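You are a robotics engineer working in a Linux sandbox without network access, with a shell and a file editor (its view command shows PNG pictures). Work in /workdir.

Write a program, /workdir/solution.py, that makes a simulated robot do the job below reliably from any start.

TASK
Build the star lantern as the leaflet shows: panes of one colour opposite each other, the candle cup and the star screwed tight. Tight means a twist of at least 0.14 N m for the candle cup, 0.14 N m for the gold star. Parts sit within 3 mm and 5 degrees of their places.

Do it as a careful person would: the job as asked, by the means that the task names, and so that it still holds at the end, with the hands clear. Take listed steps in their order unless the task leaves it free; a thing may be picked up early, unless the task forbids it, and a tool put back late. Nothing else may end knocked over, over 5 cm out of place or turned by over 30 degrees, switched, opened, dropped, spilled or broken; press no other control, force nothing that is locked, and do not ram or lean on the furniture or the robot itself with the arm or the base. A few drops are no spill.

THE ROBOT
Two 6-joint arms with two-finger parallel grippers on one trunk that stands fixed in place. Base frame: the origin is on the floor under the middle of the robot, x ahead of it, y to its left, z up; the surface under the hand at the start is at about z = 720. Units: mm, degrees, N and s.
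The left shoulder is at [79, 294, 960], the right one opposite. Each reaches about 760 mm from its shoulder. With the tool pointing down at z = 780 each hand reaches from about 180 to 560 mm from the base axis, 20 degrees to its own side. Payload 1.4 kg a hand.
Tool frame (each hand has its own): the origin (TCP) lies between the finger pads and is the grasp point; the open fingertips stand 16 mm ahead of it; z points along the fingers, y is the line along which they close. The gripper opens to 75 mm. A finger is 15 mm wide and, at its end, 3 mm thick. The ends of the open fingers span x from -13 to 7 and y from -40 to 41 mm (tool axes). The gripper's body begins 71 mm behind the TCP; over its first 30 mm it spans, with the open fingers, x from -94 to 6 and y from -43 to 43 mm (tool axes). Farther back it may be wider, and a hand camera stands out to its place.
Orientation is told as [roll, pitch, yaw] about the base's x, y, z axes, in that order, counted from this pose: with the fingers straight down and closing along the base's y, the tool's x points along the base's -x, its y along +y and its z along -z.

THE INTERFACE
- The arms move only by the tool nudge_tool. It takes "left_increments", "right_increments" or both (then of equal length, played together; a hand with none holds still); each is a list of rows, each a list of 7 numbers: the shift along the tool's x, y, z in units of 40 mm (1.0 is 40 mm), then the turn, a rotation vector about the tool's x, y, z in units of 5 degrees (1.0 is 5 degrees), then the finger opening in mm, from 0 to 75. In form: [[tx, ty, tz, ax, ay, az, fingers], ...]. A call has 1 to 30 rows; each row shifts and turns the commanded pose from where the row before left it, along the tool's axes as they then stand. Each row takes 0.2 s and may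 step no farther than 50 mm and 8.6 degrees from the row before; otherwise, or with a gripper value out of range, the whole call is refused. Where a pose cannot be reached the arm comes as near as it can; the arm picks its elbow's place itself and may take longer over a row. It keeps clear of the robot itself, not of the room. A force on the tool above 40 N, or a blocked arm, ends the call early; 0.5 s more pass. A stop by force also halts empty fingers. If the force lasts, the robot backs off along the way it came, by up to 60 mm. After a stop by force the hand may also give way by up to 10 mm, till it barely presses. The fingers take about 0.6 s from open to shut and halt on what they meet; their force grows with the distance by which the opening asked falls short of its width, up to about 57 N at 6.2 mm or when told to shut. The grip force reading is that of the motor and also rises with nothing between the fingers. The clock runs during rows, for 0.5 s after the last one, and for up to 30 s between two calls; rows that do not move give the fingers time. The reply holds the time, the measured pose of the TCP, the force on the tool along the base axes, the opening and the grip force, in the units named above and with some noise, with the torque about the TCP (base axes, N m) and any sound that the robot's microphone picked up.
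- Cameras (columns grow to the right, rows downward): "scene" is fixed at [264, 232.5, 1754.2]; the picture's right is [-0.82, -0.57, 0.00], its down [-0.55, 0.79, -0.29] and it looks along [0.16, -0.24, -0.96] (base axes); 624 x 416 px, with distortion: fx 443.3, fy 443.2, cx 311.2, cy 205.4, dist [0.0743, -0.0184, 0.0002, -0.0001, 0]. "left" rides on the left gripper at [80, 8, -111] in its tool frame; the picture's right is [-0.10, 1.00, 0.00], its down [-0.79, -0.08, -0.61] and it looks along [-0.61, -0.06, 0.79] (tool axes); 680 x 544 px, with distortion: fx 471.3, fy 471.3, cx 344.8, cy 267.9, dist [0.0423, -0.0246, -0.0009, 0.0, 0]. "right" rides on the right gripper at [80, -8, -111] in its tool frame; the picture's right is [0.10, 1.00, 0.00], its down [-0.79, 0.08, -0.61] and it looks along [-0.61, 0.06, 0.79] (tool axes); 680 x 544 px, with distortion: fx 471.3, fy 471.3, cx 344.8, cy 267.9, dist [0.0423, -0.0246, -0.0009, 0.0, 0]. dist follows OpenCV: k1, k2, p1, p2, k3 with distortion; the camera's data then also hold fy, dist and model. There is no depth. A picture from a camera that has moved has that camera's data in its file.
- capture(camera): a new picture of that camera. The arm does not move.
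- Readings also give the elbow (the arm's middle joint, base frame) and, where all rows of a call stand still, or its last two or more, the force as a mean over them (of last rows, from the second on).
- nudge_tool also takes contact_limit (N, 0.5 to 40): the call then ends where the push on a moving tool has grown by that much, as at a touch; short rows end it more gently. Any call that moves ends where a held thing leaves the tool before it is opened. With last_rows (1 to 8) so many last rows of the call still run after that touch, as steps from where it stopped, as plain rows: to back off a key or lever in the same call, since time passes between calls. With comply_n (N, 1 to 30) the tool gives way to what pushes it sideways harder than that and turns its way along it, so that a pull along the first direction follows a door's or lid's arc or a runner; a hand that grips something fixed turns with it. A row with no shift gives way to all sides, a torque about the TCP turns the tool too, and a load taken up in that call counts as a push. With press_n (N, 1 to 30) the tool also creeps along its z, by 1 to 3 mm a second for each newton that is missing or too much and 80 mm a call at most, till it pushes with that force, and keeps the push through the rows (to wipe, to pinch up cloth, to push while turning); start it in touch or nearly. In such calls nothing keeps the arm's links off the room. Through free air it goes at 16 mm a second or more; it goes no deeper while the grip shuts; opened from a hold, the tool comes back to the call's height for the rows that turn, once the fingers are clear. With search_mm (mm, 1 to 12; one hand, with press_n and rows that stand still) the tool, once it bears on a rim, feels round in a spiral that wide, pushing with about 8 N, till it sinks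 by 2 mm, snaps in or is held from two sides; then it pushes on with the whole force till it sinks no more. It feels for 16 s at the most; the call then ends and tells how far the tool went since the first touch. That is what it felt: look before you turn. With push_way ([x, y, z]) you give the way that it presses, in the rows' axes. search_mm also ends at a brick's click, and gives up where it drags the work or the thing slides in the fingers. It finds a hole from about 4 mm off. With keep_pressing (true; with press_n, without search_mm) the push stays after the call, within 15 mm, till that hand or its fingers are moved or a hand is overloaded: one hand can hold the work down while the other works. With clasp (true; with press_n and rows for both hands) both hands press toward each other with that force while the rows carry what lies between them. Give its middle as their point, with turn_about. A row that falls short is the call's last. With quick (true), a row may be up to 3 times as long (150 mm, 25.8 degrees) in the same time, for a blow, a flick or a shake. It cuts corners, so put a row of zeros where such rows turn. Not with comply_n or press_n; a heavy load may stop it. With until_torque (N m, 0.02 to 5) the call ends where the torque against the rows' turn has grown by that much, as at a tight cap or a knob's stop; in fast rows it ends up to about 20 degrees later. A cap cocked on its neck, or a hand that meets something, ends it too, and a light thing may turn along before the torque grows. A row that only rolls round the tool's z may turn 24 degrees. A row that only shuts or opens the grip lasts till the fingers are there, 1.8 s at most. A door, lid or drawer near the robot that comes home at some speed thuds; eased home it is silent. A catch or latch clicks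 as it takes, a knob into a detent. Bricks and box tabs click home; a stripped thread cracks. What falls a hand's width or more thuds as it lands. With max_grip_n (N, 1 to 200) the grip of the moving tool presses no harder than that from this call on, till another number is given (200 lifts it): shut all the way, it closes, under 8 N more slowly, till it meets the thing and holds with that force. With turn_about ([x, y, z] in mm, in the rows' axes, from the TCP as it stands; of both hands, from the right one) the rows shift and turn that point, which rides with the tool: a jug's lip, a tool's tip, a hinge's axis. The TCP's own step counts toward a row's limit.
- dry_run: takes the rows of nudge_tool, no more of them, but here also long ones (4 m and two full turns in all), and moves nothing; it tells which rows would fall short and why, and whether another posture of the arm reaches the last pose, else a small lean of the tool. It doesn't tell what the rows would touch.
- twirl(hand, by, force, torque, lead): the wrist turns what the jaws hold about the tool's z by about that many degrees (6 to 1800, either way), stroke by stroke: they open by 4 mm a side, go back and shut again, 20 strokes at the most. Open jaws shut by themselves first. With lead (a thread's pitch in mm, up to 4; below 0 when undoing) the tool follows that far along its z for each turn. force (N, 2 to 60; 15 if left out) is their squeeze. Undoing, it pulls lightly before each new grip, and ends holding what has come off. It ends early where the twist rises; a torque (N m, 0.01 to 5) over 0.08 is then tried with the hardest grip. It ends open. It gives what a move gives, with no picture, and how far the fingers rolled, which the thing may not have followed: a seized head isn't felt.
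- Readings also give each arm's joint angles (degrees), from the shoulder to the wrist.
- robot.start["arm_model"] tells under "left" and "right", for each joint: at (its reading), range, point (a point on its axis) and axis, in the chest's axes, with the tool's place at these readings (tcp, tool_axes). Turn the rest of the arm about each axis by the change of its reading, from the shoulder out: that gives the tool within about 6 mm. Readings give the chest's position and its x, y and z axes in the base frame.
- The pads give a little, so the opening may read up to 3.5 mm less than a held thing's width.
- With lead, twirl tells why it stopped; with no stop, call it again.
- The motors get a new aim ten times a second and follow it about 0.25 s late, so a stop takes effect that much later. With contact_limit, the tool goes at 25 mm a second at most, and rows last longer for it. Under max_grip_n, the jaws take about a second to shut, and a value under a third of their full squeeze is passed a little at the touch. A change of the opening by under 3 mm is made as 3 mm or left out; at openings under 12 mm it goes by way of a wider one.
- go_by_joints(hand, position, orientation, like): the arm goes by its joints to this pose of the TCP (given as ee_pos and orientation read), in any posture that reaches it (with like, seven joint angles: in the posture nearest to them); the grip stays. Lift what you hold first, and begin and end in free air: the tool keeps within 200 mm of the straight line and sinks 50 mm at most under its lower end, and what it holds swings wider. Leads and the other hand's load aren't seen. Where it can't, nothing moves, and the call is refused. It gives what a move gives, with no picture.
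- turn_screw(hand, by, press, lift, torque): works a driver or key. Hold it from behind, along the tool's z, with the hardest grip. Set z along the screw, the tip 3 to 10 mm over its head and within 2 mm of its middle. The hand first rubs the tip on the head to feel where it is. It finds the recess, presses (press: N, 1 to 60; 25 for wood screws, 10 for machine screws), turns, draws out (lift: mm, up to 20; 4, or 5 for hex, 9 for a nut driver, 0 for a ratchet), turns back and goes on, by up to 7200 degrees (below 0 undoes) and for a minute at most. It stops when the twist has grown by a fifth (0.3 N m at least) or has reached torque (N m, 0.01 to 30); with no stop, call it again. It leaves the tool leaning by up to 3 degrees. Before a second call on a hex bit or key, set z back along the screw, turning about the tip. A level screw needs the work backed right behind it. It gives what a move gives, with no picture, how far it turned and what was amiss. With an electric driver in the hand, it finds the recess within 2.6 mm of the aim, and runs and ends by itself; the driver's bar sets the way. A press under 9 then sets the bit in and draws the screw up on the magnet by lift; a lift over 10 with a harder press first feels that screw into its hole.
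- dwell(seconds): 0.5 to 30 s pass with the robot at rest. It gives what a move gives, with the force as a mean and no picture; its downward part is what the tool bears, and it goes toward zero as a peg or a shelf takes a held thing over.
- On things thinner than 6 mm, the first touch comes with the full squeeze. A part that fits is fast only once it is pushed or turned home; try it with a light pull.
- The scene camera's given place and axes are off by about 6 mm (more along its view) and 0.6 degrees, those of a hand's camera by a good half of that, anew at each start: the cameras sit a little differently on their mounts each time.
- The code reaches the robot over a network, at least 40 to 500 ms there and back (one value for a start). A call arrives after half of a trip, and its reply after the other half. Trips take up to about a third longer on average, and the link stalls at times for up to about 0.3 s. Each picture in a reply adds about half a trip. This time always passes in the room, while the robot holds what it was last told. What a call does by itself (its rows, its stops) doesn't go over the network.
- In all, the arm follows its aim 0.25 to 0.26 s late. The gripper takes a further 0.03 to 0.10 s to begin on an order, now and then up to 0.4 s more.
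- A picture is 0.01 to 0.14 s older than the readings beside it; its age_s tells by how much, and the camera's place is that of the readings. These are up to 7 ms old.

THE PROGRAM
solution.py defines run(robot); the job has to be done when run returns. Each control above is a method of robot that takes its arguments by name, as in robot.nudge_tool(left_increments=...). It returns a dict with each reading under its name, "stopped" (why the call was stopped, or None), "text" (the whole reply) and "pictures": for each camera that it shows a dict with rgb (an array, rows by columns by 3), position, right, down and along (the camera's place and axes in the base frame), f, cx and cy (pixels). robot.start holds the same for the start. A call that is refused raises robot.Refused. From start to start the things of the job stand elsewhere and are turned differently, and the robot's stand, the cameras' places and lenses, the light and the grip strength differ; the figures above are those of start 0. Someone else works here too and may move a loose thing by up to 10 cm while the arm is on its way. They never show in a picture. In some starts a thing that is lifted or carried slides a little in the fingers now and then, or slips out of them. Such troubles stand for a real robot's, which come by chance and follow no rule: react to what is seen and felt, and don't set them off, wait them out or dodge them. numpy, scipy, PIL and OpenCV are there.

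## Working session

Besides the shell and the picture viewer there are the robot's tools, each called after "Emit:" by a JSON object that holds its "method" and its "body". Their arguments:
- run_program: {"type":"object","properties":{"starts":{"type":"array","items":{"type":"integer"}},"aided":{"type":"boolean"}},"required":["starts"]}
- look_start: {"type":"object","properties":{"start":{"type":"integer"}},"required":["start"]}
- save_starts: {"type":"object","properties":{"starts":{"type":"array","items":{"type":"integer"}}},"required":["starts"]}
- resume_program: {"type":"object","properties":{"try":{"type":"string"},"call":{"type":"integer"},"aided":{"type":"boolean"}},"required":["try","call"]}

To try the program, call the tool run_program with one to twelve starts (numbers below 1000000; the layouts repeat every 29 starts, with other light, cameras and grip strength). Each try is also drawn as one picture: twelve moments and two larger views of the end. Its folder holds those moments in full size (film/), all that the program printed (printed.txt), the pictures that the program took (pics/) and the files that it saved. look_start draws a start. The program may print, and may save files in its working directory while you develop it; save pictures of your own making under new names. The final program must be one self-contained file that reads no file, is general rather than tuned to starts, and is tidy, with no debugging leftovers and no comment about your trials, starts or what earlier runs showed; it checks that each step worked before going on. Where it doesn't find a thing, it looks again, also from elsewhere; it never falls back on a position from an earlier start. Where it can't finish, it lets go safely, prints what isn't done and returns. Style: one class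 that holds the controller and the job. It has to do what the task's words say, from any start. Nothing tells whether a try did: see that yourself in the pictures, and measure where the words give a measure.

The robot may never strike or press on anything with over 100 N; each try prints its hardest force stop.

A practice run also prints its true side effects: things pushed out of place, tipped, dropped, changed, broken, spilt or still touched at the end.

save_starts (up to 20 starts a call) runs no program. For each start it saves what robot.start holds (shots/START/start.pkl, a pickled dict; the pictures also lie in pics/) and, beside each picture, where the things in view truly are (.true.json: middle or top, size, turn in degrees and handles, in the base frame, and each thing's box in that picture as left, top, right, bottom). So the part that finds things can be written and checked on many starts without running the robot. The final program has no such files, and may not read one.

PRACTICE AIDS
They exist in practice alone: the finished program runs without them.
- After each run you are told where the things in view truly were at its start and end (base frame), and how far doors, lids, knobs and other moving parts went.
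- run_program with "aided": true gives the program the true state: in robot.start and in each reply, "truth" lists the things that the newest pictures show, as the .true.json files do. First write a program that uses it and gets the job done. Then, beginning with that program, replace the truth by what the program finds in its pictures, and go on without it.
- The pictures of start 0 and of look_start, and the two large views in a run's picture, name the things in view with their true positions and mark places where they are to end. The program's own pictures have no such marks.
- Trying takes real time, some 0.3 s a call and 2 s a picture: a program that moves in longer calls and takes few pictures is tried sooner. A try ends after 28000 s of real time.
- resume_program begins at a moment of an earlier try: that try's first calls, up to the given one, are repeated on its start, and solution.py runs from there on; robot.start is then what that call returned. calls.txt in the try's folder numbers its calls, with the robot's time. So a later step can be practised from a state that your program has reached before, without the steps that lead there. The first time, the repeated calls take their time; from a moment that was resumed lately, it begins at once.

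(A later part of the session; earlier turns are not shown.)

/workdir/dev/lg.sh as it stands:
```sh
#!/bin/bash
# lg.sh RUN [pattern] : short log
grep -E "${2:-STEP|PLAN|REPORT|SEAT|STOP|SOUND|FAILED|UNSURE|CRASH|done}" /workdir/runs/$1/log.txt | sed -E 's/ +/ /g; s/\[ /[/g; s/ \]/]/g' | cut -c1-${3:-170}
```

Emit:
{"method": "run_program", "body": {"starts": [0,1,4,9,3,5,6], "aided": true}}

```text
start 0: the program crashed; ended at 16 s after 8 calls; force stops 0; side effects: none; picture: runs/030_start0/film.png
truly, at the start (base frame, mm): short candle middle [415.0, -103.0, 765.0], turned -8.0 degrees; grooved post middle [430.0, 210.0, 807.0], turned -90.0 degrees; grooved post middle [430.0, 270.0, 807.0], turned -90.0 degrees; grooved post middle [430.0, 330.0, 807.0], turned -90.0 degrees; grooved post middle [430.0, 390.0, 807.0], turned -90.0 degrees; red pane middle [440.0, -217.0, 793.0], turned 0.0 degrees; green pane middle [440.0, -269.0, 793.0], turned 0.0 degrees; red pane middle [440.0, -321.0, 793.0], turned 0.0 degrees; green pane middle [440.0, -373.0, 793.0], turned 0.0 degrees; top frame middle [588.0, 276.0, 738.0], turned -38.0 degrees; tin roof middle [600.0, -240.0, 768.0], turned -90.0 degrees; candle cup middle [415.0, -41.0, 744.0], turned -148.0 degrees; gold star middle [357.0, -75.0, 737.0], turned 36.0 degrees; lantern board middle [515.0, 10.0, 734.0], turned -90.0 degrees; lantern base middle [560.0, 10.0, 742.0], turned -90.0 degrees; yellow t-shirt middle [685.0, -532.0, 758.0], its own corners (two of the hem, then the upper outer ends) [[687.0, -605.0, 721.0], [677.0, -544.0, 721.0], [771.0, -477.0, 721.0], [605.0, -586.0, 721.0]], the middle of its top edge [687.0, -452.0, 732.0], 18% lying open
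truly, at the end (base frame, mm): short candle middle [415.0, -103.0, 765.0], turned -8.0 degrees; grooved post middle [430.0, 210.0, 807.0], turned -90.0 degrees; grooved post middle [430.0, 270.0, 807.0], turned -90.0 degrees; grooved post middle [430.0, 330.0, 807.0], turned -90.0 degrees; grooved post middle [430.0, 390.0, 807.0], turned -90.0 degrees; red pane middle [440.0, -217.0, 793.0], turned 0.0 degrees; green pane middle [440.0, -269.0, 793.0], turned 0.0 degrees; red pane middle [440.0, -321.0, 793.0], turned 0.0 degrees; green pane middle [440.0, -373.0, 793.0], turned 0.0 degrees; top frame middle [588.0, 276.0, 738.0], turned -38.0 degrees; tin roof middle [600.0, -240.0, 768.0], turned -90.0 degrees; candle cup middle [415.0, -41.0, 744.0], turned -148.0 degrees; gold star middle [357.0, -75.0, 737.0], turned 36.0 degrees
Traceback (most recent call last):
  File "solution.py", line 1988, in run
    n=int(os.getcwd().split('start')[-1]);L=begin(robot);L.weigh=1;L.survey();L.log([p.colour for p in L.panes])
                                                                   ~~~~~~~~^^
  File "solution.py", line 1201, in survey
    self.calibrate(arm)
    ~~~~~~~~~~~~~~^^^^^
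  File "solution.py", line 1207, in calibrate
    if len(views) < 3 and self.watch(arm, placed(self.board.pose, spot), [self.base], (340, 400), views):
                          ~~~~~~~~~~^^^^^^^^^^^^^^^^^^^^^^^^^^^^^^^^^^^^^^^^^^^^^^^^^^^^^^^^^^^^^^^^^^^^
  File "solution.py", line 1055, in watch
    costs = [self.insight(arm, posture, subjects) + np.abs(posture - arm.joints).max() / 400 for posture in postures]
             ~~~~~~~~~~~~^^^^^^^^^^^^^^^^^^^^^^^^
  File "solution.py", line 1035, in insight
    return sum(np.log(self.vagueness(body) + 0.3) for body in subjects)
  File "solution.py", line 1035, in <genexpr>
    return sum(np.log(self.vagueness(body) + 0.3) for body in subjects)
                      ~~~~~~~~~~~~~~^^^^^^
  File "solution.py", line 1046, in vagueness
    return np.trace(self.tolerance(body) @ body.doubt @ self.tolerance(body).T)
                    ~~~~~~~~~~~~~~^^^^^^
  File "solution.py", line 1039, in tolerance
    slack, across = np.array(HANDLING[body.kind].slack), unit(np.cross(Z, body.pose[:3, 0]))
                             ~~~~~~~~^^^^^^^^^^^
KeyError: 'base'

start 1: the program crashed; ended at 16 s after 8 calls; force stops 0; side effects: none; picture: runs/030_start1/film.png
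truly, at the start (base frame, mm): short candle middle [411.0, -105.0, 765.0], turned 36.0 degrees; grooved post middle [480.0, 160.0, 807.0], turned -90.0 degrees; grooved post middle [480.0, 220.0, 807.0], turned -90.0 degrees; grooved post middle [480.0, 280.0, 807.0], turned -90.0 degrees; grooved post middle [480.0, 340.0, 807.0], turned -90.0 degrees; red pane middle [490.0, -267.0, 793.0], turned 0.0 degrees; green pane middle [490.0, -319.0, 793.0], turned 0.0 degrees; red pane middle [490.0, -371.0, 793.0], turned 0.0 degrees; green pane middle [490.0, -423.0, 793.0], turned 0.0 degrees; top frame middle [637.0, 226.0, 738.0], turned 114.0 degrees; tin roof middle [664.0, -382.0, 768.0], turned 120.0 degrees; candle cup middle [532.0, 101.0, 744.0], turned -60.0 degrees; gold star middle [395.0, -184.0, 735.0], turned -26.0 degrees; lantern board middle [565.0, -40.0, 734.0], turned -90.0 degrees; lantern base middle [610.0, -40.0, 742.0], turned -90.0 degrees
truly, at the end (base frame, mm): short candle middle [411.0, -105.0, 765.0], turned 36.0 degrees; grooved post middle [480.0, 160.0, 807.0], turned -90.0 degrees; grooved post middle [480.0, 220.0, 807.0], turned -90.0 degrees; grooved post middle [480.0, 280.0, 807.0], turned -90.0 degrees; grooved post middle [480.0, 340.0, 807.0], turned -90.0 degrees; red pane middle [490.0, -267.0, 793.0], turned 0.0 degrees; green pane middle [490.0, -319.0, 793.0], turned 0.0 degrees; red pane middle [490.0, -371.0, 793.0], turned 0.0 degrees; green pane middle [490.0, -423.0, 793.0], turned 0.0 degrees; top frame middle [637.0, 226.0, 738.0], turned 114.0 degrees; tin roof middle [664.0, -382.0, 768.0], turned 120.0 degrees; candle cup middle [532.0, 101.0, 744.0], turned -60.0 degrees; gold star middle [395.0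, -184.0, 735.0], turned -26.0 degrees
Traceback (most recent call last):
  File "solution.py", line 1988, in run
    n=int(os.getcwd().split('start')[-1]);L=begin(robot);L.weigh=1;L.survey();L.log([p.colour for p in L.panes])
                                                                   ~~~~~~~~^^
  File "solution.py", line 1201, in survey
    self.calibrate(arm)
    ~~~~~~~~~~~~~~^^^^^
  File "solution.py", line 1207, in calibrate
    if len(views) < 3 and self.watch(arm, placed(self.board.pose, spot), [self.base], (340, 400), views):
                          ~~~~~~~~~~^^^^^^^^^^^^^^^^^^^^^^^^^^^^^^^^^^^^^^^^^^^^^^^^^^^^^^^^^^^^^^^^^^^^
  File "solution.py", line 1055, in watch
    costs = [self.insight(arm, posture, subjects) + np.abs(posture - arm.joints).max() / 400 for posture in postures]
             ~~~~~~~~~~~~^^^^^^^^^^^^^^^^^^^^^^^^
  File "solution.py", line 1035, in insight
    return sum(np.log(self.vagueness(body) + 0.3) for body in subjects)
  File "solution.py", line 1035, in <genexpr>
    return sum(np.log(self.vagueness(body) + 0.3) for body in subjects)
                      ~~~~~~~~~~~~~~^^^^^^
  File "solution.py", line 1046, in vagueness
    return np.trace(self.tolerance(body) @ body.doubt @ self.tolerance(body).T)
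                    ~~~~~~~~~~~~~~^^^^^^
  File "solution.py", line 1039, in tolerance
    slack, across = np.array(HANDLING[body.kind].slack), unit(np.cross(Z, body.pose[:3, 0]))
                             ~~~~~~~~^^^^^^^^^^^
KeyError: 'base'

start 4: the program crashed; ended at 13 s after 8 calls; force stops 0; side effects: none; picture: runs/030_start4/film.png
truly, at the start (base frame, mm): short candle middle [469.0, -160.0, 765.0], turned -24.0 degrees; grooved post middle [480.0, 110.0, 807.0], turned -90.0 degrees; grooved post middle [480.0, 170.0, 807.0], turned -90.0 degrees; grooved post middle [480.0, 230.0, 807.0], turned -90.0 degrees; grooved post middle [480.0, 290.0, 807.0], turned -90.0 degrees; red pane middle [490.0, -317.0, 793.0], turned 0.0 degrees; green pane middle [490.0, -369.0, 793.0], turned 0.0 degrees; red pane middle [490.0, -421.0, 793.0], turned 0.0 degrees; green pane middle [490.0, -473.0, 793.0], turned 0.0 degrees; top frame middle [660.0, 198.0, 738.0], turned 90.0 degrees; tin roof middle [656.0, -440.0, 768.0], turned -158.0 degrees; candle cup middle [570.0, 49.0, 744.0], turned -30.0 degrees; gold star middle [397.0, -146.0, 733.0], turned 112.0 degrees
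truly, at the end (base frame, mm): short candle middle [469.0, -160.0, 765.0], turned -24.0 degrees; grooved post middle [480.0, 110.0, 807.0], turned -90.0 degrees; grooved post middle [480.0, 170.0, 807.0], turned -90.0 degrees; grooved post middle [480.0, 230.0, 807.0], turned -90.0 degrees; grooved post middle [480.0, 290.0, 807.0], turned -90.0 degrees; red pane middle [490.0, -317.0, 793.0], turned 0.0 degrees; green pane middle [490.0, -369.0, 793.0], turned 0.0 degrees; red pane middle [490.0, -421.0, 793.0], turned 0.0 degrees; green pane middle [490.0, -473.0, 793.0], turned 0.0 degrees; top frame middle [660.0, 198.0, 738.0], turned 90.0 degrees; tin roof middle [656.0, -440.0, 768.0], turned -158.0 degrees; candle cup middle [570.0, 49.0, 744.0], turned -30.0 degrees; gold star middle [397.0, -146.0, 733.0], turned 112.0 degrees
Traceback (most recent call last):
  File "solution.py", line 1988, in run
    n=int(os.getcwd().split('start')[-1]);L=begin(robot);L.weigh=1;L.survey();L.log([p.colour for p in L.panes])
                                                                   ~~~~~~~~^^
  File "solution.py", line 1201, in survey
    self.calibrate(arm)
    ~~~~~~~~~~~~~~^^^^^
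  File "solution.py", line 1207, in calibrate
    if len(views) < 3 and self.watch(arm, placed(self.board.pose, spot), [self.base], (340, 400), views):
                          ~~~~~~~~~~^^^^^^^^^^^^^^^^^^^^^^^^^^^^^^^^^^^^^^^^^^^^^^^^^^^^^^^^^^^^^^^^^^^^
  File "solution.py", line 1055, in watch
    costs = [self.insight(arm, posture, subjects) + np.abs(posture - arm.joints).max() / 400 for posture in postures]
             ~~~~~~~~~~~~^^^^^^^^^^^^^^^^^^^^^^^^
  File "solution.py", line 1035, in insight
    return sum(np.log(self.vagueness(body) + 0.3) for body in subjects)
  File "solution.py", line 1035, in <genexpr>
    return sum(np.log(self.vagueness(body) + 0.3) for body in subjects)
                      ~~~~~~~~~~~~~~^^^^^^
  File "solution.py", line 1046, in vagueness
    return np.trace(self.tolerance(body) @ body.doubt @ self.tolerance(body).T)
                    ~~~~~~~~~~~~~~^^^^^^
  File "solution.py", line 1039, in tolerance
    slack, across = np.array(HANDLING[body.kind].slack), unit(np.cross(Z, body.pose[:3, 0]))
                             ~~~~~~~~^^^^^^^^^^^
KeyError: 'base'

start 9: the program crashed; ended at 17 s after 8 calls; force stops 0; side effects: none; picture: runs/030_start9/film.png
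truly, at the start (base frame, mm): short candle middle [480.0, -104.0, 765.0], turned 78.0 degrees; grooved post middle [380.0, 210.0, 807.0], turned -90.0 degrees; grooved post middle [380.0, 270.0, 807.0], turned -90.0 degrees; grooved post middle [380.0, 330.0, 807.0], turned -90.0 degrees; grooved post middle [380.0, 390.0, 807.0], turned -90.0 degrees; red pane middle [390.0, -217.0, 793.0], turned 0.0 degrees; green pane middle [390.0, -269.0, 793.0], turned 0.0 degrees; red pane middle [390.0, -321.0, 793.0], turned 0.0 degrees; green pane middle [390.0, -373.0, 793.0], turned 0.0 degrees; top frame middle [553.0, 329.0, 738.0], turned 103.0 degrees; tin roof middle [533.0, -259.0, 768.0], turned -169.0 degrees; candle cup middle [390.0, -8.0, 744.0], turned -122.0 degrees; gold star middle [412.0, -107.0, 737.0], turned 85.0 degrees; lantern board middle [465.0, 10.0, 734.0], turned -90.0 degrees; lantern base middle [510.0, 10.0, 742.0], turned -90.0 degrees
truly, at the end (base frame, mm): short candle middle [480.0, -104.0, 765.0], turned 78.0 degrees; grooved post middle [380.0, 210.0, 807.0], turned -90.0 degrees; grooved post middle [380.0, 270.0, 807.0], turned -90.0 degrees; grooved post middle [380.0, 330.0, 807.0], turned -90.0 degrees; grooved post middle [380.0, 390.0, 807.0], turned -90.0 degrees; red pane middle [390.0, -217.0, 793.0], turned 0.0 degrees; green pane middle [390.0, -269.0, 793.0], turned 0.0 degrees; red pane middle [390.0, -321.0, 793.0], turned 0.0 degrees; green pane middle [390.0, -373.0, 793.0], turned 0.0 degrees; top frame middle [553.0, 329.0, 738.0], turned 103.0 degrees; tin roof middle [533.0, -259.0, 768.0], turned -169.0 degrees; candle cup middle [390.0, -8.0, 744.0], turned -122.0 degrees; gold star middle [412.0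, -107.0, 737.0], turned 85.0 degrees
Traceback (most recent call last):
  File "solution.py", line 1988, in run
    n=int(os.getcwd().split('start')[-1]);L=begin(robot);L.weigh=1;L.survey();L.log([p.colour for p in L.panes])
                                                                   ~~~~~~~~^^
  File "solution.py", line 1201, in survey
    self.calibrate(arm)
    ~~~~~~~~~~~~~~^^^^^
  File "solution.py", line 1207, in calibrate
    if len(views) < 3 and self.watch(arm, placed(self.board.pose, spot), [self.base], (340, 400), views):
                          ~~~~~~~~~~^^^^^^^^^^^^^^^^^^^^^^^^^^^^^^^^^^^^^^^^^^^^^^^^^^^^^^^^^^^^^^^^^^^^
  File "solution.py", line 1055, in watch
    costs = [self.insight(arm, posture, subjects) + np.abs(posture - arm.joints).max() / 400 for posture in postures]
             ~~~~~~~~~~~~^^^^^^^^^^^^^^^^^^^^^^^^
  File "solution.py", line 1035, in insight
    return sum(np.log(self.vagueness(body) + 0.3) for body in subjects)
  File "solution.py", line 1035, in <genexpr>
    return sum(np.log(self.vagueness(body) + 0.3) for body in subjects)
                      ~~~~~~~~~~~~~~^^^^^^
  File "solution.py", line 1046, in vagueness
    return np.trace(self.tolerance(body) @ body.doubt @ self.tolerance(body).T)
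                    ~~~~~~~~~~~~~~^^^^^^
  File "solution.py", line 1039, in tolerance
    slack, across = np.array(HANDLING[body.kind].slack), unit(np.cross(Z, body.pose[:3, 0]))
                             ~~~~~~~~^^^^^^^^^^^
KeyError: 'base'

start 3: the program crashed; ended at 15 s after 8 calls; force stops 0; side effects: none; picture: runs/030_start3/film.png
truly, at the start (base frame, mm): short candle middle [463.0, -28.0, 765.0], turned -177.0 degrees; grooved post middle [430.0, 260.0, 807.0], turned -90.0 degrees; grooved post middle [430.0, 320.0, 807.0], turned -90.0 degrees; grooved post middle [430.0, 380.0, 807.0], turned -90.0 degrees; grooved post middle [430.0, 440.0, 807.0], turned -90.0 degrees; red pane middle [440.0, -167.0, 793.0], turned 0.0 degrees; green pane middle [440.0, -219.0, 793.0], turned 0.0 degrees; red pane middle [440.0, -271.0, 793.0], turned 0.0 degrees; green pane middle [440.0, -323.0, 793.0], turned 0.0 degrees; top frame middle [632.0, 377.0, 738.0], turned 36.0 degrees; tin roof middle [599.0, -232.0, 768.0], turned 73.0 degrees; candle cup middle [521.0, 159.0, 744.0], turned 13.0 degrees; gold star middle [453.0, -82.0, 737.0], turned 46.0 degrees; lantern board middle [515.0, 60.0, 734.0], turned -90.0 degrees; lantern base middle [560.0, 60.0, 742.0], turned -90.0 degrees
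truly, at the end (base frame, mm): short candle middle [463.0, -28.0, 765.0], turned -177.0 degrees; grooved post middle [430.0, 260.0, 807.0], turned -90.0 degrees; grooved post middle [430.0, 320.0, 807.0], turned -90.0 degrees; grooved post middle [430.0, 380.0, 807.0], turned -90.0 degrees; grooved post middle [430.0, 440.0, 807.0], turned -90.0 degrees; red pane middle [440.0, -167.0, 793.0], turned 0.0 degrees; green pane middle [440.0, -219.0, 793.0], turned 0.0 degrees; red pane middle [440.0, -271.0, 793.0], turned 0.0 degrees; green pane middle [440.0, -323.0, 793.0], turned 0.0 degrees; top frame middle [632.0, 377.0, 738.0], turned 36.0 degrees; tin roof middle [599.0, -232.0, 768.0], turned 73.0 degrees; candle cup middle [521.0, 159.0, 744.0], turned 13.0 degrees; gold star middle [453.0, -82.0, 737.0], turned 46.0 degrees
Traceback (most recent call last):
  File "solution.py", line 1988, in run
    n=int(os.getcwd().split('start')[-1]);L=begin(robot);L.weigh=1;L.survey();L.log([p.colour for p in L.panes])
                                                                   ~~~~~~~~^^
  File "solution.py", line 1201, in survey
    self.calibrate(arm)
    ~~~~~~~~~~~~~~^^^^^
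  File "solution.py", line 1207, in calibrate
    if len(views) < 3 and self.watch(arm, placed(self.board.pose, spot), [self.base], (340, 400), views):
                          ~~~~~~~~~~^^^^^^^^^^^^^^^^^^^^^^^^^^^^^^^^^^^^^^^^^^^^^^^^^^^^^^^^^^^^^^^^^^^^
  File "solution.py", line 1055, in watch
    costs = [self.insight(arm, posture, subjects) + np.abs(posture - arm.joints).max() / 400 for posture in postures]
             ~~~~~~~~~~~~^^^^^^^^^^^^^^^^^^^^^^^^
  File "solution.py", line 1035, in insight
    return sum(np.log(self.vagueness(body) + 0.3) for body in subjects)
  File "solution.py", line 1035, in <genexpr>
    return sum(np.log(self.vagueness(body) + 0.3) for body in subjects)
                      ~~~~~~~~~~~~~~^^^^^^
  File "solution.py", line 1046, in vagueness
    return np.trace(self.tolerance(body) @ body.doubt @ self.tolerance(body).T)
                    ~~~~~~~~~~~~~~^^^^^^
  File "solution.py", line 1039, in tolerance
    slack, across = np.array(HANDLING[body.kind].slack), unit(np.cross(Z, body.pose[:3, 0]))
                             ~~~~~~~~^^^^^^^^^^^
KeyError: 'base'

start 5: the program crashed; ended at 13 s after 8 calls; force stops 0; side effects: none; picture: runs/030_start5/film.png
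truly, at the start (base frame, mm): short candle middle [493.0, -106.0, 765.0], turned -177.0 degrees; grooved post middle [480.0, 160.0, 807.0], turned -90.0 degrees; grooved post middle [480.0, 220.0, 807.0], turned -90.0 degrees; grooved post middle [480.0, 280.0, 807.0], turned -90.0 degrees; grooved post middle [480.0, 340.0, 807.0], turned -90.0 degrees; red pane middle [490.0, -267.0, 793.0], turned 0.0 degrees; green pane middle [490.0, -319.0, 793.0], turned 0.0 degrees; red pane middle [490.0, -371.0, 793.0], turned 0.0 degrees; green pane middle [490.0, -423.0, 793.0], turned 0.0 degrees; top frame middle [673.0, 262.0, 738.0], turned -95.0 degrees; tin roof middle [654.0, -351.0, 768.0], turned -38.0 degrees; candle cup middle [506.0, 69.0, 744.0], turned -118.0 degrees; gold star middle [371.0, -168.0, 732.0], turned -89.0 degrees; lantern board middle [565.0, -40.0, 734.0], turned -90.0 degrees; lantern base middle [610.0, -40.0, 742.0], turned -90.0 degrees
truly, at the end (base frame, mm): short candle middle [493.0, -106.0, 765.0], turned -177.0 degrees; grooved post middle [480.0, 160.0, 807.0], turned -90.0 degrees; grooved post middle [480.0, 220.0, 807.0], turned -90.0 degrees; grooved post middle [480.0, 280.0, 807.0], turned -90.0 degrees; grooved post middle [480.0, 340.0, 807.0], turned -90.0 degrees; red pane middle [490.0, -267.0, 793.0], turned 0.0 degrees; green pane middle [490.0, -319.0, 793.0], turned 0.0 degrees; red pane middle [490.0, -371.0, 793.0], turned 0.0 degrees; green pane middle [490.0, -423.0, 793.0], turned 0.0 degrees; top frame middle [673.0, 262.0, 738.0], turned -95.0 degrees; tin roof middle [654.0, -351.0, 768.0], turned -38.0 degrees; candle cup middle [506.0, 69.0, 744.0], turned -118.0 degrees; gold star middle [371.0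, -168.0, 732.0], turned -89.0 degrees
Traceback (most recent call last):
  File "solution.py", line 1988, in run
    n=int(os.getcwd().split('start')[-1]);L=begin(robot);L.weigh=1;L.survey();L.log([p.colour for p in L.panes])
                                                                   ~~~~~~~~^^
  File "solution.py", line 1201, in survey
    self.calibrate(arm)
    ~~~~~~~~~~~~~~^^^^^
  File "solution.py", line 1207, in calibrate
    if len(views) < 3 and self.watch(arm, placed(self.board.pose, spot), [self.base], (340, 400), views):
                          ~~~~~~~~~~^^^^^^^^^^^^^^^^^^^^^^^^^^^^^^^^^^^^^^^^^^^^^^^^^^^^^^^^^^^^^^^^^^^^
  File "solution.py", line 1055, in watch
    costs = [self.insight(arm, posture, subjects) + np.abs(posture - arm.joints).max() / 400 for posture in postures]
             ~~~~~~~~~~~~^^^^^^^^^^^^^^^^^^^^^^^^
  File "solution.py", line 1035, in insight
    return sum(np.log(self.vagueness(body) + 0.3) for body in subjects)
  File "solution.py", line 1035, in <genexpr>
    return sum(np.log(self.vagueness(body) + 0.3) for body in subjects)
                      ~~~~~~~~~~~~~~^^^^^^
  File "solution.py", line 1046, in vagueness
    return np.trace(self.tolerance(body) @ body.doubt @ self.tolerance(body).T)
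                    ~~~~~~~~~~~~~~^^^^^^
  File "solution.py", line 1039, in tolerance
    slack, across = np.array(HANDLING[body.kind].slack), unit(np.cross(Z, body.pose[:3, 0]))
                             ~~~~~~~~^^^^^^^^^^^
KeyError: 'base'

start 6: the program crashed; ended at 15 s after 8 calls; force stops 0; side effects: none; picture: runs/030_start6/film.png
truly, at the start (base frame, mm): short candle middle [408.0, -186.0, 765.0], turned -50.0 degrees; grooved post middle [480.0, 110.0, 807.0], turned -90.0 degrees; grooved post middle [480.0, 170.0, 807.0], turned -90.0 degrees; grooved post middle [480.0, 230.0, 807.0], turned -90.0 degrees; grooved post middle [480.0, 290.0, 807.0], turned -90.0 degrees; red pane middle [490.0, -317.0, 793.0], turned 0.0 degrees; green pane middle [490.0, -369.0, 793.0], turned 0.0 degrees; red pane middle [490.0, -421.0, 793.0], turned 0.0 degrees; green pane middle [490.0, -473.0, 793.0], turned 0.0 degrees; top frame middle [669.0, 184.0, 738.0], turned -31.0 degrees; tin roof middle [684.0, -429.0, 768.0], turned 67.0 degrees; candle cup middle [562.0, 26.0, 744.0], turned -1.0 degrees; gold star middle [488.0, -190.0, 737.0], turned -169.0 degrees
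truly, at the end (base frame, mm): short candle middle [408.0, -186.0, 765.0], turned -50.0 degrees; grooved post middle [480.0, 110.0, 807.0], turned -90.0 degrees; grooved post middle [480.0, 170.0, 807.0], turned -90.0 degrees; grooved post middle [480.0, 230.0, 807.0], turned -90.0 degrees; grooved post middle [480.0, 290.0, 807.0], turned -90.0 degrees; red pane middle [490.0, -317.0, 793.0], turned 0.0 degrees; green pane middle [490.0, -369.0, 793.0], turned 0.0 degrees; red pane middle [490.0, -421.0, 793.0], turned 0.0 degrees; green pane middle [490.0, -473.0, 793.0], turned 0.0 degrees; top frame middle [669.0, 184.0, 738.0], turned -31.0 degrees; tin roof middle [684.0, -429.0, 768.0], turned 67.0 degrees; candle cup middle [562.0, 26.0, 744.0], turned -1.0 degrees; gold star middle [488.0, -190.0, 737.0], turned -169.0 degrees
Traceback (most recent call last):
  File "solution.py", line 1988, in run
    n=int(os.getcwd().split('start')[-1]);L=begin(robot);L.weigh=1;L.survey();L.log([p.colour for p in L.panes])
                                                                   ~~~~~~~~^^
  File "solution.py", line 1201, in survey
    self.calibrate(arm)
    ~~~~~~~~~~~~~~^^^^^
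  File "solution.py", line 1207, in calibrate
    if len(views) < 3 and self.watch(arm, placed(self.board.pose, spot), [self.base], (340, 400), views):
                          ~~~~~~~~~~^^^^^^^^^^^^^^^^^^^^^^^^^^^^^^^^^^^^^^^^^^^^^^^^^^^^^^^^^^^^^^^^^^^^
  File "solution.py", line 1055, in watch
    costs = [self.insight(arm, posture, subjects) + np.abs(posture - arm.joints).max() / 400 for posture in postures]
             ~~~~~~~~~~~~^^^^^^^^^^^^^^^^^^^^^^^^
  File "solution.py", line 1035, in insight
    return sum(np.log(self.vagueness(body) + 0.3) for body in subjects)
  File "solution.py", line 1035, in <genexpr>
    return sum(np.log(self.vagueness(body) + 0.3) for body in subjects)
                      ~~~~~~~~~~~~~~^^^^^^
  File "solution.py", line 1046, in vagueness
    return np.trace(self.tolerance(body) @ body.doubt @ self.tolerance(body).T)
                    ~~~~~~~~~~~~~~^^^^^^
  File "solution.py", line 1039, in tolerance
    slack, across = np.array(HANDLING[body.kind].slack), unit(np.cross(Z, body.pose[:3, 0]))
                             ~~~~~~~~^^^^^^^^^^^
KeyError: 'base'
```

```bash
cd /workdir; for d in runs/030_*; do R=$(basename $d); echo == $R; dev/lg.sh $R "PLAN|REPORT|SEAT|STOP|SOUND|FAILED|CRASH|done|WEIGH" 110 | grep -v "not to be found" | uniq -f2; done
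```

```text
== 030_start0
== 030_start1
== 030_start3
== 030_start4
== 030_start5
== 030_start6
== 030_start9grep: /workdir/runs/030_start0/log.txt: No such file or directory
grep: /workdir/runs/030_start1/log.txt: No such file or directory
grep: /workdir/runs/030_start3/log.txt: No such file or directory
grep: /workdir/runs/030_start4/log.txt: No such file or directory
grep: /workdir/runs/030_start5/log.txt: No such file or directory
grep: /workdir/runs/030_start6/log.txt: No such file or directory
grep: /workdir/runs/030_start9/log.txt: No such file or directory
```

```bash
cd /workdir; ls; wc -l src/*; cat src/c_look.py
```

```text
__pycache__
dev
pics
runs
shots
solution.py
src
start0
t
tmp
    62 src/a_const.py
   138 src/a_head.py
   125 src/a_parts.py
    30 src/b0_init.py
   179 src/b_arm.py
    45 src/b_kin.py
   144 src/b_plan.py
   231 src/c_look.py
   219 src/c_vision.py
    80 src/d_survey.py
   118 src/e_choose.py
   134 src/e_grip.py
   198 src/f_fit.py
    80 src/f_screw.py
    52 src/f_steps.py
  1835 total

    # ---------------------------------------------------------------- looking

    def known(self, but=()):
        skipped = [id(body) for body in but]
        return [body for body in self.things if body.pose is not None and id(body) not in skipped]

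    def resting_things(self, but=()):
        return self.known([arm.held for arm in self.arms] + list(but))

    def snap(self, name):
        return self.view_of(self.robot.capture(camera=name)['pictures'][name], name)

    def look_over(self):
        """A picture of the scene camera, whose pose is known once the board has been found."""
        view = self.snap('scene')
        view.screens = [body for arm in self.arms for body in self.arm_bodies(arm, 5)]
        view.pose = view.guess = self.scene_pose if self.board else view.pose
        view.spread, view.sure = spread(0.3, 0.02), True
        return view

    def find_mount(self, arm, view):
        """Finds how the camera sits on its hand from the outline of the open fingers."""
        given = inverse(self.forward(arm, arm.joints)) @ view.pose
        lines = [(FINGER_OUTLINE + (0, arm.width / 2, 0)) * (1, sign, 1) for sign in (-1, 1)]
        fingers = Record(shape=shape([edge for line in lines for edge in zip(line, line[1:])]), pose=np.eye(4))
        own = Record(**{**vars(view), 'pose': given, 'guess': given, 'spread': spread(2.5, 0.2),
                        'screens': [Record(shape=PALM, pose=pose(-99 * Z))]})
        score = self.match(own, [fingers], own, [given @ pose(depth * Z) for depth in range(-6, 7, 2)], 26, keep=4)
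        if score > arm.mount_score:
            arm.mount, arm.mount_score = own.pose if score > 0.6 else given, score
        arm.lens = {name: vars(view)[name] for name in ('size', 'focal', 'centre', 'dist')}

    def screen(self, arm, view):
        """Tells a hand camera's view what its own fingers and the other arm hide."""
        tool = view.pose @ inverse(arm.mount)
        view.screens = [Record(shape=PALM, pose=tool, blur=2), *self.arm_bodies(self.other(arm), 4)] + [
            Record(shape=form, pose=tool @ pose(sign * arm.width / 2 * Y), blur=1.5) for sign, form in FINGERS.items()]

    def tool_doubt(self, arm, point):
        errors = self.error_map(arm, point)
        return errors @ arm.doubt @ errors.T + spread(0.4, 0.08)

    def draws(self, item, count):
        """A body's or camera's guessed pose, and others scattered as widely as the guess is doubtful."""
        changes = self.random.multivariate_normal(np.zeros(6), item.spread, count)
        return [item.guess] + [moved(item.guess, change) for change in changes]

    def look(self, arm, unsure=()):
        """A picture of a hand's camera, placed by the edges of the things at rest in it."""
        view = self.snap(arm.name)
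        if arm.mount_score < 0.8 and arm.width > 60 and not arm.held:
            self.find_mount(arm, view)
        view.pose = view.guess = self.tool(arm) @ arm.mount
        view.spread = self.tool_doubt(arm, view.pose[:3, 3])
        self.screen(arm, view)
        wide = np.sqrt(view.spread.diagonal()[3:].max())
        marks = [body for body in self.resting_things(unsure) if body.firm]
        self.match(view, marks, view, self.draws(view, 4 + int(12 * wide)), 16 + 14 * wide, self.known(marks),
                   keep=2 + int(2 * wide))
        change = difference(view.pose, view.guess)
        surprise = change @ np.linalg.solve(view.spread, change)
        view.sure = view.score > 0.52 and view.marks > 120 and surprise < 60
        view.fair = view.sure or (view.score > 0.55 and view.marks > 20 and surprise < 20)
        if view.sure:
            self.learn(arm, view)
            view.guess, view.spread = view.pose, 9 * view.doubt + spread(0.3, 0.05)
        elif not view.fair:
            view.pose = view.guess
        self.screen(arm, view)
        return view

    def stations(self, arm, point, distances):
        """Free postures from which the arm's camera sees a point above its fingers."""
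        spots = [placed(arm.mount, distance * unit(Z - 0.2 * Y)) for distance in distances]
        tools = np.array([held_at(point, yaw, tilt) @ pose(-spot) for spot in spots
                          for yaw in range(-120, 121, 15) for tilt in (-25, -10, 5, 20, 32, 44, 56)])
        postures = self.reach(arm, tools)
        postures = postures[self.leeway(postures) > 3]
        return postures[self.clearance(arm, postures, self.obstacles(arm), 75) > 17] if len(postures) else postures

    def insight(self, arm, posture, subjects):
        """How doubtful, measured by their slack, some bodies would remain after a picture from a posture."""
        view = Record(pose=self.tool(arm, posture) @ arm.mount, spread=spread(2, 0.5), **arm.lens)
        view.guess = view.pose
        self.screen(arm, view)
        bodies = subjects + self.known(subjects)
        matches = [(view, body, mark[0], *self.traced(view, body, mark)[1:], np.full(len(mark[0]), 0.5))
                   for body, mark in zip(bodies, self.outlines(view, bodies, [], 14)) if len(mark[0])]
        for body in subjects:
            body.guess = body.pose
        self.solve(matches, [view, *subjects], 1, rounds=1)
        return sum(np.log(self.vagueness(body) + 0.3) for body in subjects)

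    def tolerance(self, body):
        """Turns a body's error in base axes into shares of its slack. A leaning pane may lean a little more or less."""
        slack, across = np.array(HANDLING[body.kind].slack), unit(np.cross(Z, body.pose[:3, 0]))
        if body.kind != 'pane':
            return np.diag(1 / slack) @ self.in_axes(body.pose)
        slack[3] += 8 * abs(body.pose[2, 1])
        return np.diag(1 / slack) @ self.in_axes(pose(axes=np.c_[np.cross(across, Z), across, Z]))

    def vagueness(self, body):
        return np.trace(self.tolerance(body) @ body.doubt @ self.tolerance(body).T)

    def watch(self, arm, point, subjects, distances=(170, 215, 270, 330), avoid=()):
        """Takes an arm to where its camera will learn most about some bodies. Tells whether there was such a place."""
        postures = self.stations(arm, point, distances)
        for used in avoid:
            eyes = (self.tool(arm, postures) @ arm.mount)[:, :3, 3]
            postures = postures[unit(eyes - point) @ unit(used.pose[:3, 3] - point) < 0.93]
        postures = self.random.permutation(postures)[:70]
        costs = [self.insight(arm, posture, subjects) + np.abs(posture - arm.joints).max() / 400 for posture in postures]
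        for index in np.argsort(costs)[:4]:
            path = self.route(arm, postures[index])
            if path is not None:
                self.travel(arm, postures[index], path)
                self.open_wide(arm)
                return True
        return False

    def tint(self, view, colour):
        """How well each pixel has a part's colour, judged against the grey of the board."""
        spots = placed(self.board.pose, np.mgrid[-200:120:20, -400:401:20, 0:1].reshape(3, -1).T)
        pixels = self.project(view, spots[self.visible(view, spots, self.known())]).round().astype(int)
        if len(pixels) > 15:
            self.greys[view.name] = np.median(view.image[pixels[:, 1], pixels[:, 0]], 0)
        grey = self.greys.get(view.name, np.full(3, 170, np.float32))
        red, green, blue = np.moveaxis(np.log(view.image / grey + 0.03), -1, 0)
        warm, yellow, lit = red - green, green - blue, ramp(np.maximum(red, green), -1.8, -1.2)
        return lit * {
            'brass': lambda: ramp(yellow, 0.42, 0.65) * ramp(warm, 0.8, 0.6) * ramp(warm, -0.05, 0.05),
            'wood': lambda: ramp(warm, 0.27, 0.35) * ramp(warm, 0.7, 0.6) * ramp(yellow, 0.15, 0.25) * ramp(yellow, 0.7, 0.55),
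            'red': lambda: ramp(warm - yellow, 0.2, 0.4),
            'green': lambda: ramp(warm, -0.12, -0.25),
            'wax': lambda: ramp(blue, 0.05, 0.2) * ramp(yellow, 0.2, 0.1),
            'post': lambda: ramp(yellow, 0.06, 0.12) * ramp(yellow, 0.3, 0.22) * ramp(warm, 0.22, 0.15) * ramp(red, -0.3, 0),
            'tin': lambda: ramp(warm, 0.02, 0.05) * ramp(warm, 0.3, 0.2) * ramp(yellow, 0.25, 0.15),
        }[colour]()

    def silhouette(self, view, bodies):
        mask = np.zeros(view.image.shape[:2], np.uint8)
        for body in bodies:
            for solid in body.shape.solids:
                corners = placed(body.pose, solid)
                if ((corners - view.pose[:3, 3]) @ view.pose[:3, 2]).max() > 10:
                    cv2.fillConvexPoly(mask, cv2.convexHull(self.project(view, corners).round().astype(np.int32)), 1)
        return mask

    def stands_out(self, view, body, tint, open_ground):
        """How much more of its colour there is within a body's silhouette than around it."""
        inside = self.silhouette(view, [body])
        width = 14 * view.focal[0] / np.linalg.norm(view.pose[:3, 3] - body.pose[:3, 3])
        around = cv2.dilate(inside, np.ones((2 * int(min(width, 30)) + 1,) * 2, np.uint8)) > inside
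        inside, around = (inside > 0) & open_ground, around & open_ground
        return (tint[inside].sum() - 0.7 * tint[around].sum()) / (inside.sum() + 10)

    def ground(self, point):
        """The height of the board or the table under a point."""
        x, y, _ = placed(inverse(self.board.pose), point)
        return self.board.pose[2, 3] - 9 * (not (-215 < x < 125 and abs(y) < 420))

    def ways_to_rest(self, part, point, step):
        """The poses in which a part may stand or lie with its middle over a point."""
        way = HANDLING[part.kind]
        return [pose((*point[:2], self.ground(point) + height)) @ spun(yaw) @ spun(tip, X) @ spun(roll)
                @ pose(-part.shape.middle * Z) for tip, roll, height in way.stances
                for yaw in range(0, 360 if tip % 180 else 360 // len(way.turns), step)]

    def rest_spread(self, part):
        if part.kind == 'star':
            return spread((30, 30, 4), (9, 9, 30))
        return spread((30, 30, 0.7), (0.4, 0.4, 30))

    def settle_on(self, view, part, starts, radius, tint, open_ground):
        """Fits a part at rest from several starting poses. Gives its merit by edges and colour, and its pose."""
        part.spread, others, best = self.rest_spread(part), self.known([part]), (0, None)
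        for tipped in {round(start[2, 2], 2) for start in starts}:
            alike = [start for start in starts if round(start[2, 2], 2) == tipped]
            for candidate in self.search(view, [part], part, alike, radius, others, 2 + len(alike) // 12, fixed=False):
                part.pose = part.guess = candidate
                self.fit([view], [part], [part], others)
                colour = 0.8 if part.kind == 'roof' else self.stands_out(view, part, tint, open_ground)
                merit = part.score * (0.5 + 0.6 * np.clip(colour, -0.3, 0.8))
                best = max(best, (merit, part.pose), key=lambda entry: entry[0])
        return best

    def find(self, view, part, near=None):
        """Looks for a loose part all over a picture: near patches of its colour, by its edges."""
        part.pose = None
        tint = self.tint(view, part.colour)
        alike = [body for body in self.known([self.board]) if body.colour == part.colour or body.kind == 'roof']
        open_ground = cv2.dilate(self.silhouette(view, alike), np.ones((3, 3), np.uint8)) == 0
        cells = np.mgrid[0:view.size[1]:3, 0:view.size[0]:3][::-1].reshape(2, -1).T
        spots = self.at_height(view, cells, self.board.pose[2, 3] + part.shape.middle)
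        x, y, _ = placed(inverse(self.board.pose), spots).T
        usable = (x > -268) & (x < 125) & (np.abs(y) < 430)
        if near is not None:
            usable &= np.linalg.norm(spots - near, axis=1) < 45
        cells, spots = cells[usable], spots[usable]
        shown = self.visible(view, spots, [self.board])
        cells, spots = cells[shown], spots[shown]
        if len(spots) < 50:
            return False
        scales = view.focal[0] / np.linalg.norm(spots - view.pose[:3, 3], axis=1)
        size, best = np.ptp(part.shape.cloud[:, 0]), (0, None)
        blur = min(size * np.median(scales) / 4, 15)
        strength = cv2.GaussianBlur(tint * open_ground, (0, 0), blur)
        strength = (strength - 0.7 * cv2.blur(strength, (int(10 * blur),) * 2))[cells[:, 1], cells[:, 0]]
        for _ in range(5):
            peak = strength.argmax()
            if strength[peak] < 0.03 or best[0] > 0.66:
                break
            starts, radius = self.ways_to_rest(part, spots[peak], 6 if size > 100 else 15), (0.3 * size + 18) * scales[peak]
            best = max(best, self.settle_on(view, part, starts, radius, tint, open_ground), key=lambda entry: entry[0])
            strength = strength * (np.linalg.norm(spots - spots[peak], axis=1) > 0.4 * size + 12)
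        part.merit, part.pose = best if best[0] > 0.36 else (0, None)
        return part.pose is not None

    def find_board(self, view):
        """Finds the board in the scene camera's picture, and corrects that camera by it."""
        board = Record(kind='board', shape=SHAPES['board'], spread=spread((200, 200, 1), (0.01, 0.01, 2)))
        base = shape(np.r_[SHAPES['board'].edges, SHAPES['base'].edges], [pillar(65, 0, 17.7)])
        both = Record(shape=base, pose=pose((600, 0, 729)), guess=pose((600, 0, 729)), spread=board.spread)
        starts = [pose((x, y, 729)) @ spun(yaw) for x in (480, 600, 720) for y in (-180, -60, 60, 180) for yaw in (-3, 0, 3)]
        self.match(view, [both], both, starts, 40)
        view.spread = spread(5, 0.4)
        self.fit([view], [both], [both, view])
        if both.score > 0.4:
            board.pose, self.scene_pose = both.pose, view.pose
            return board
```

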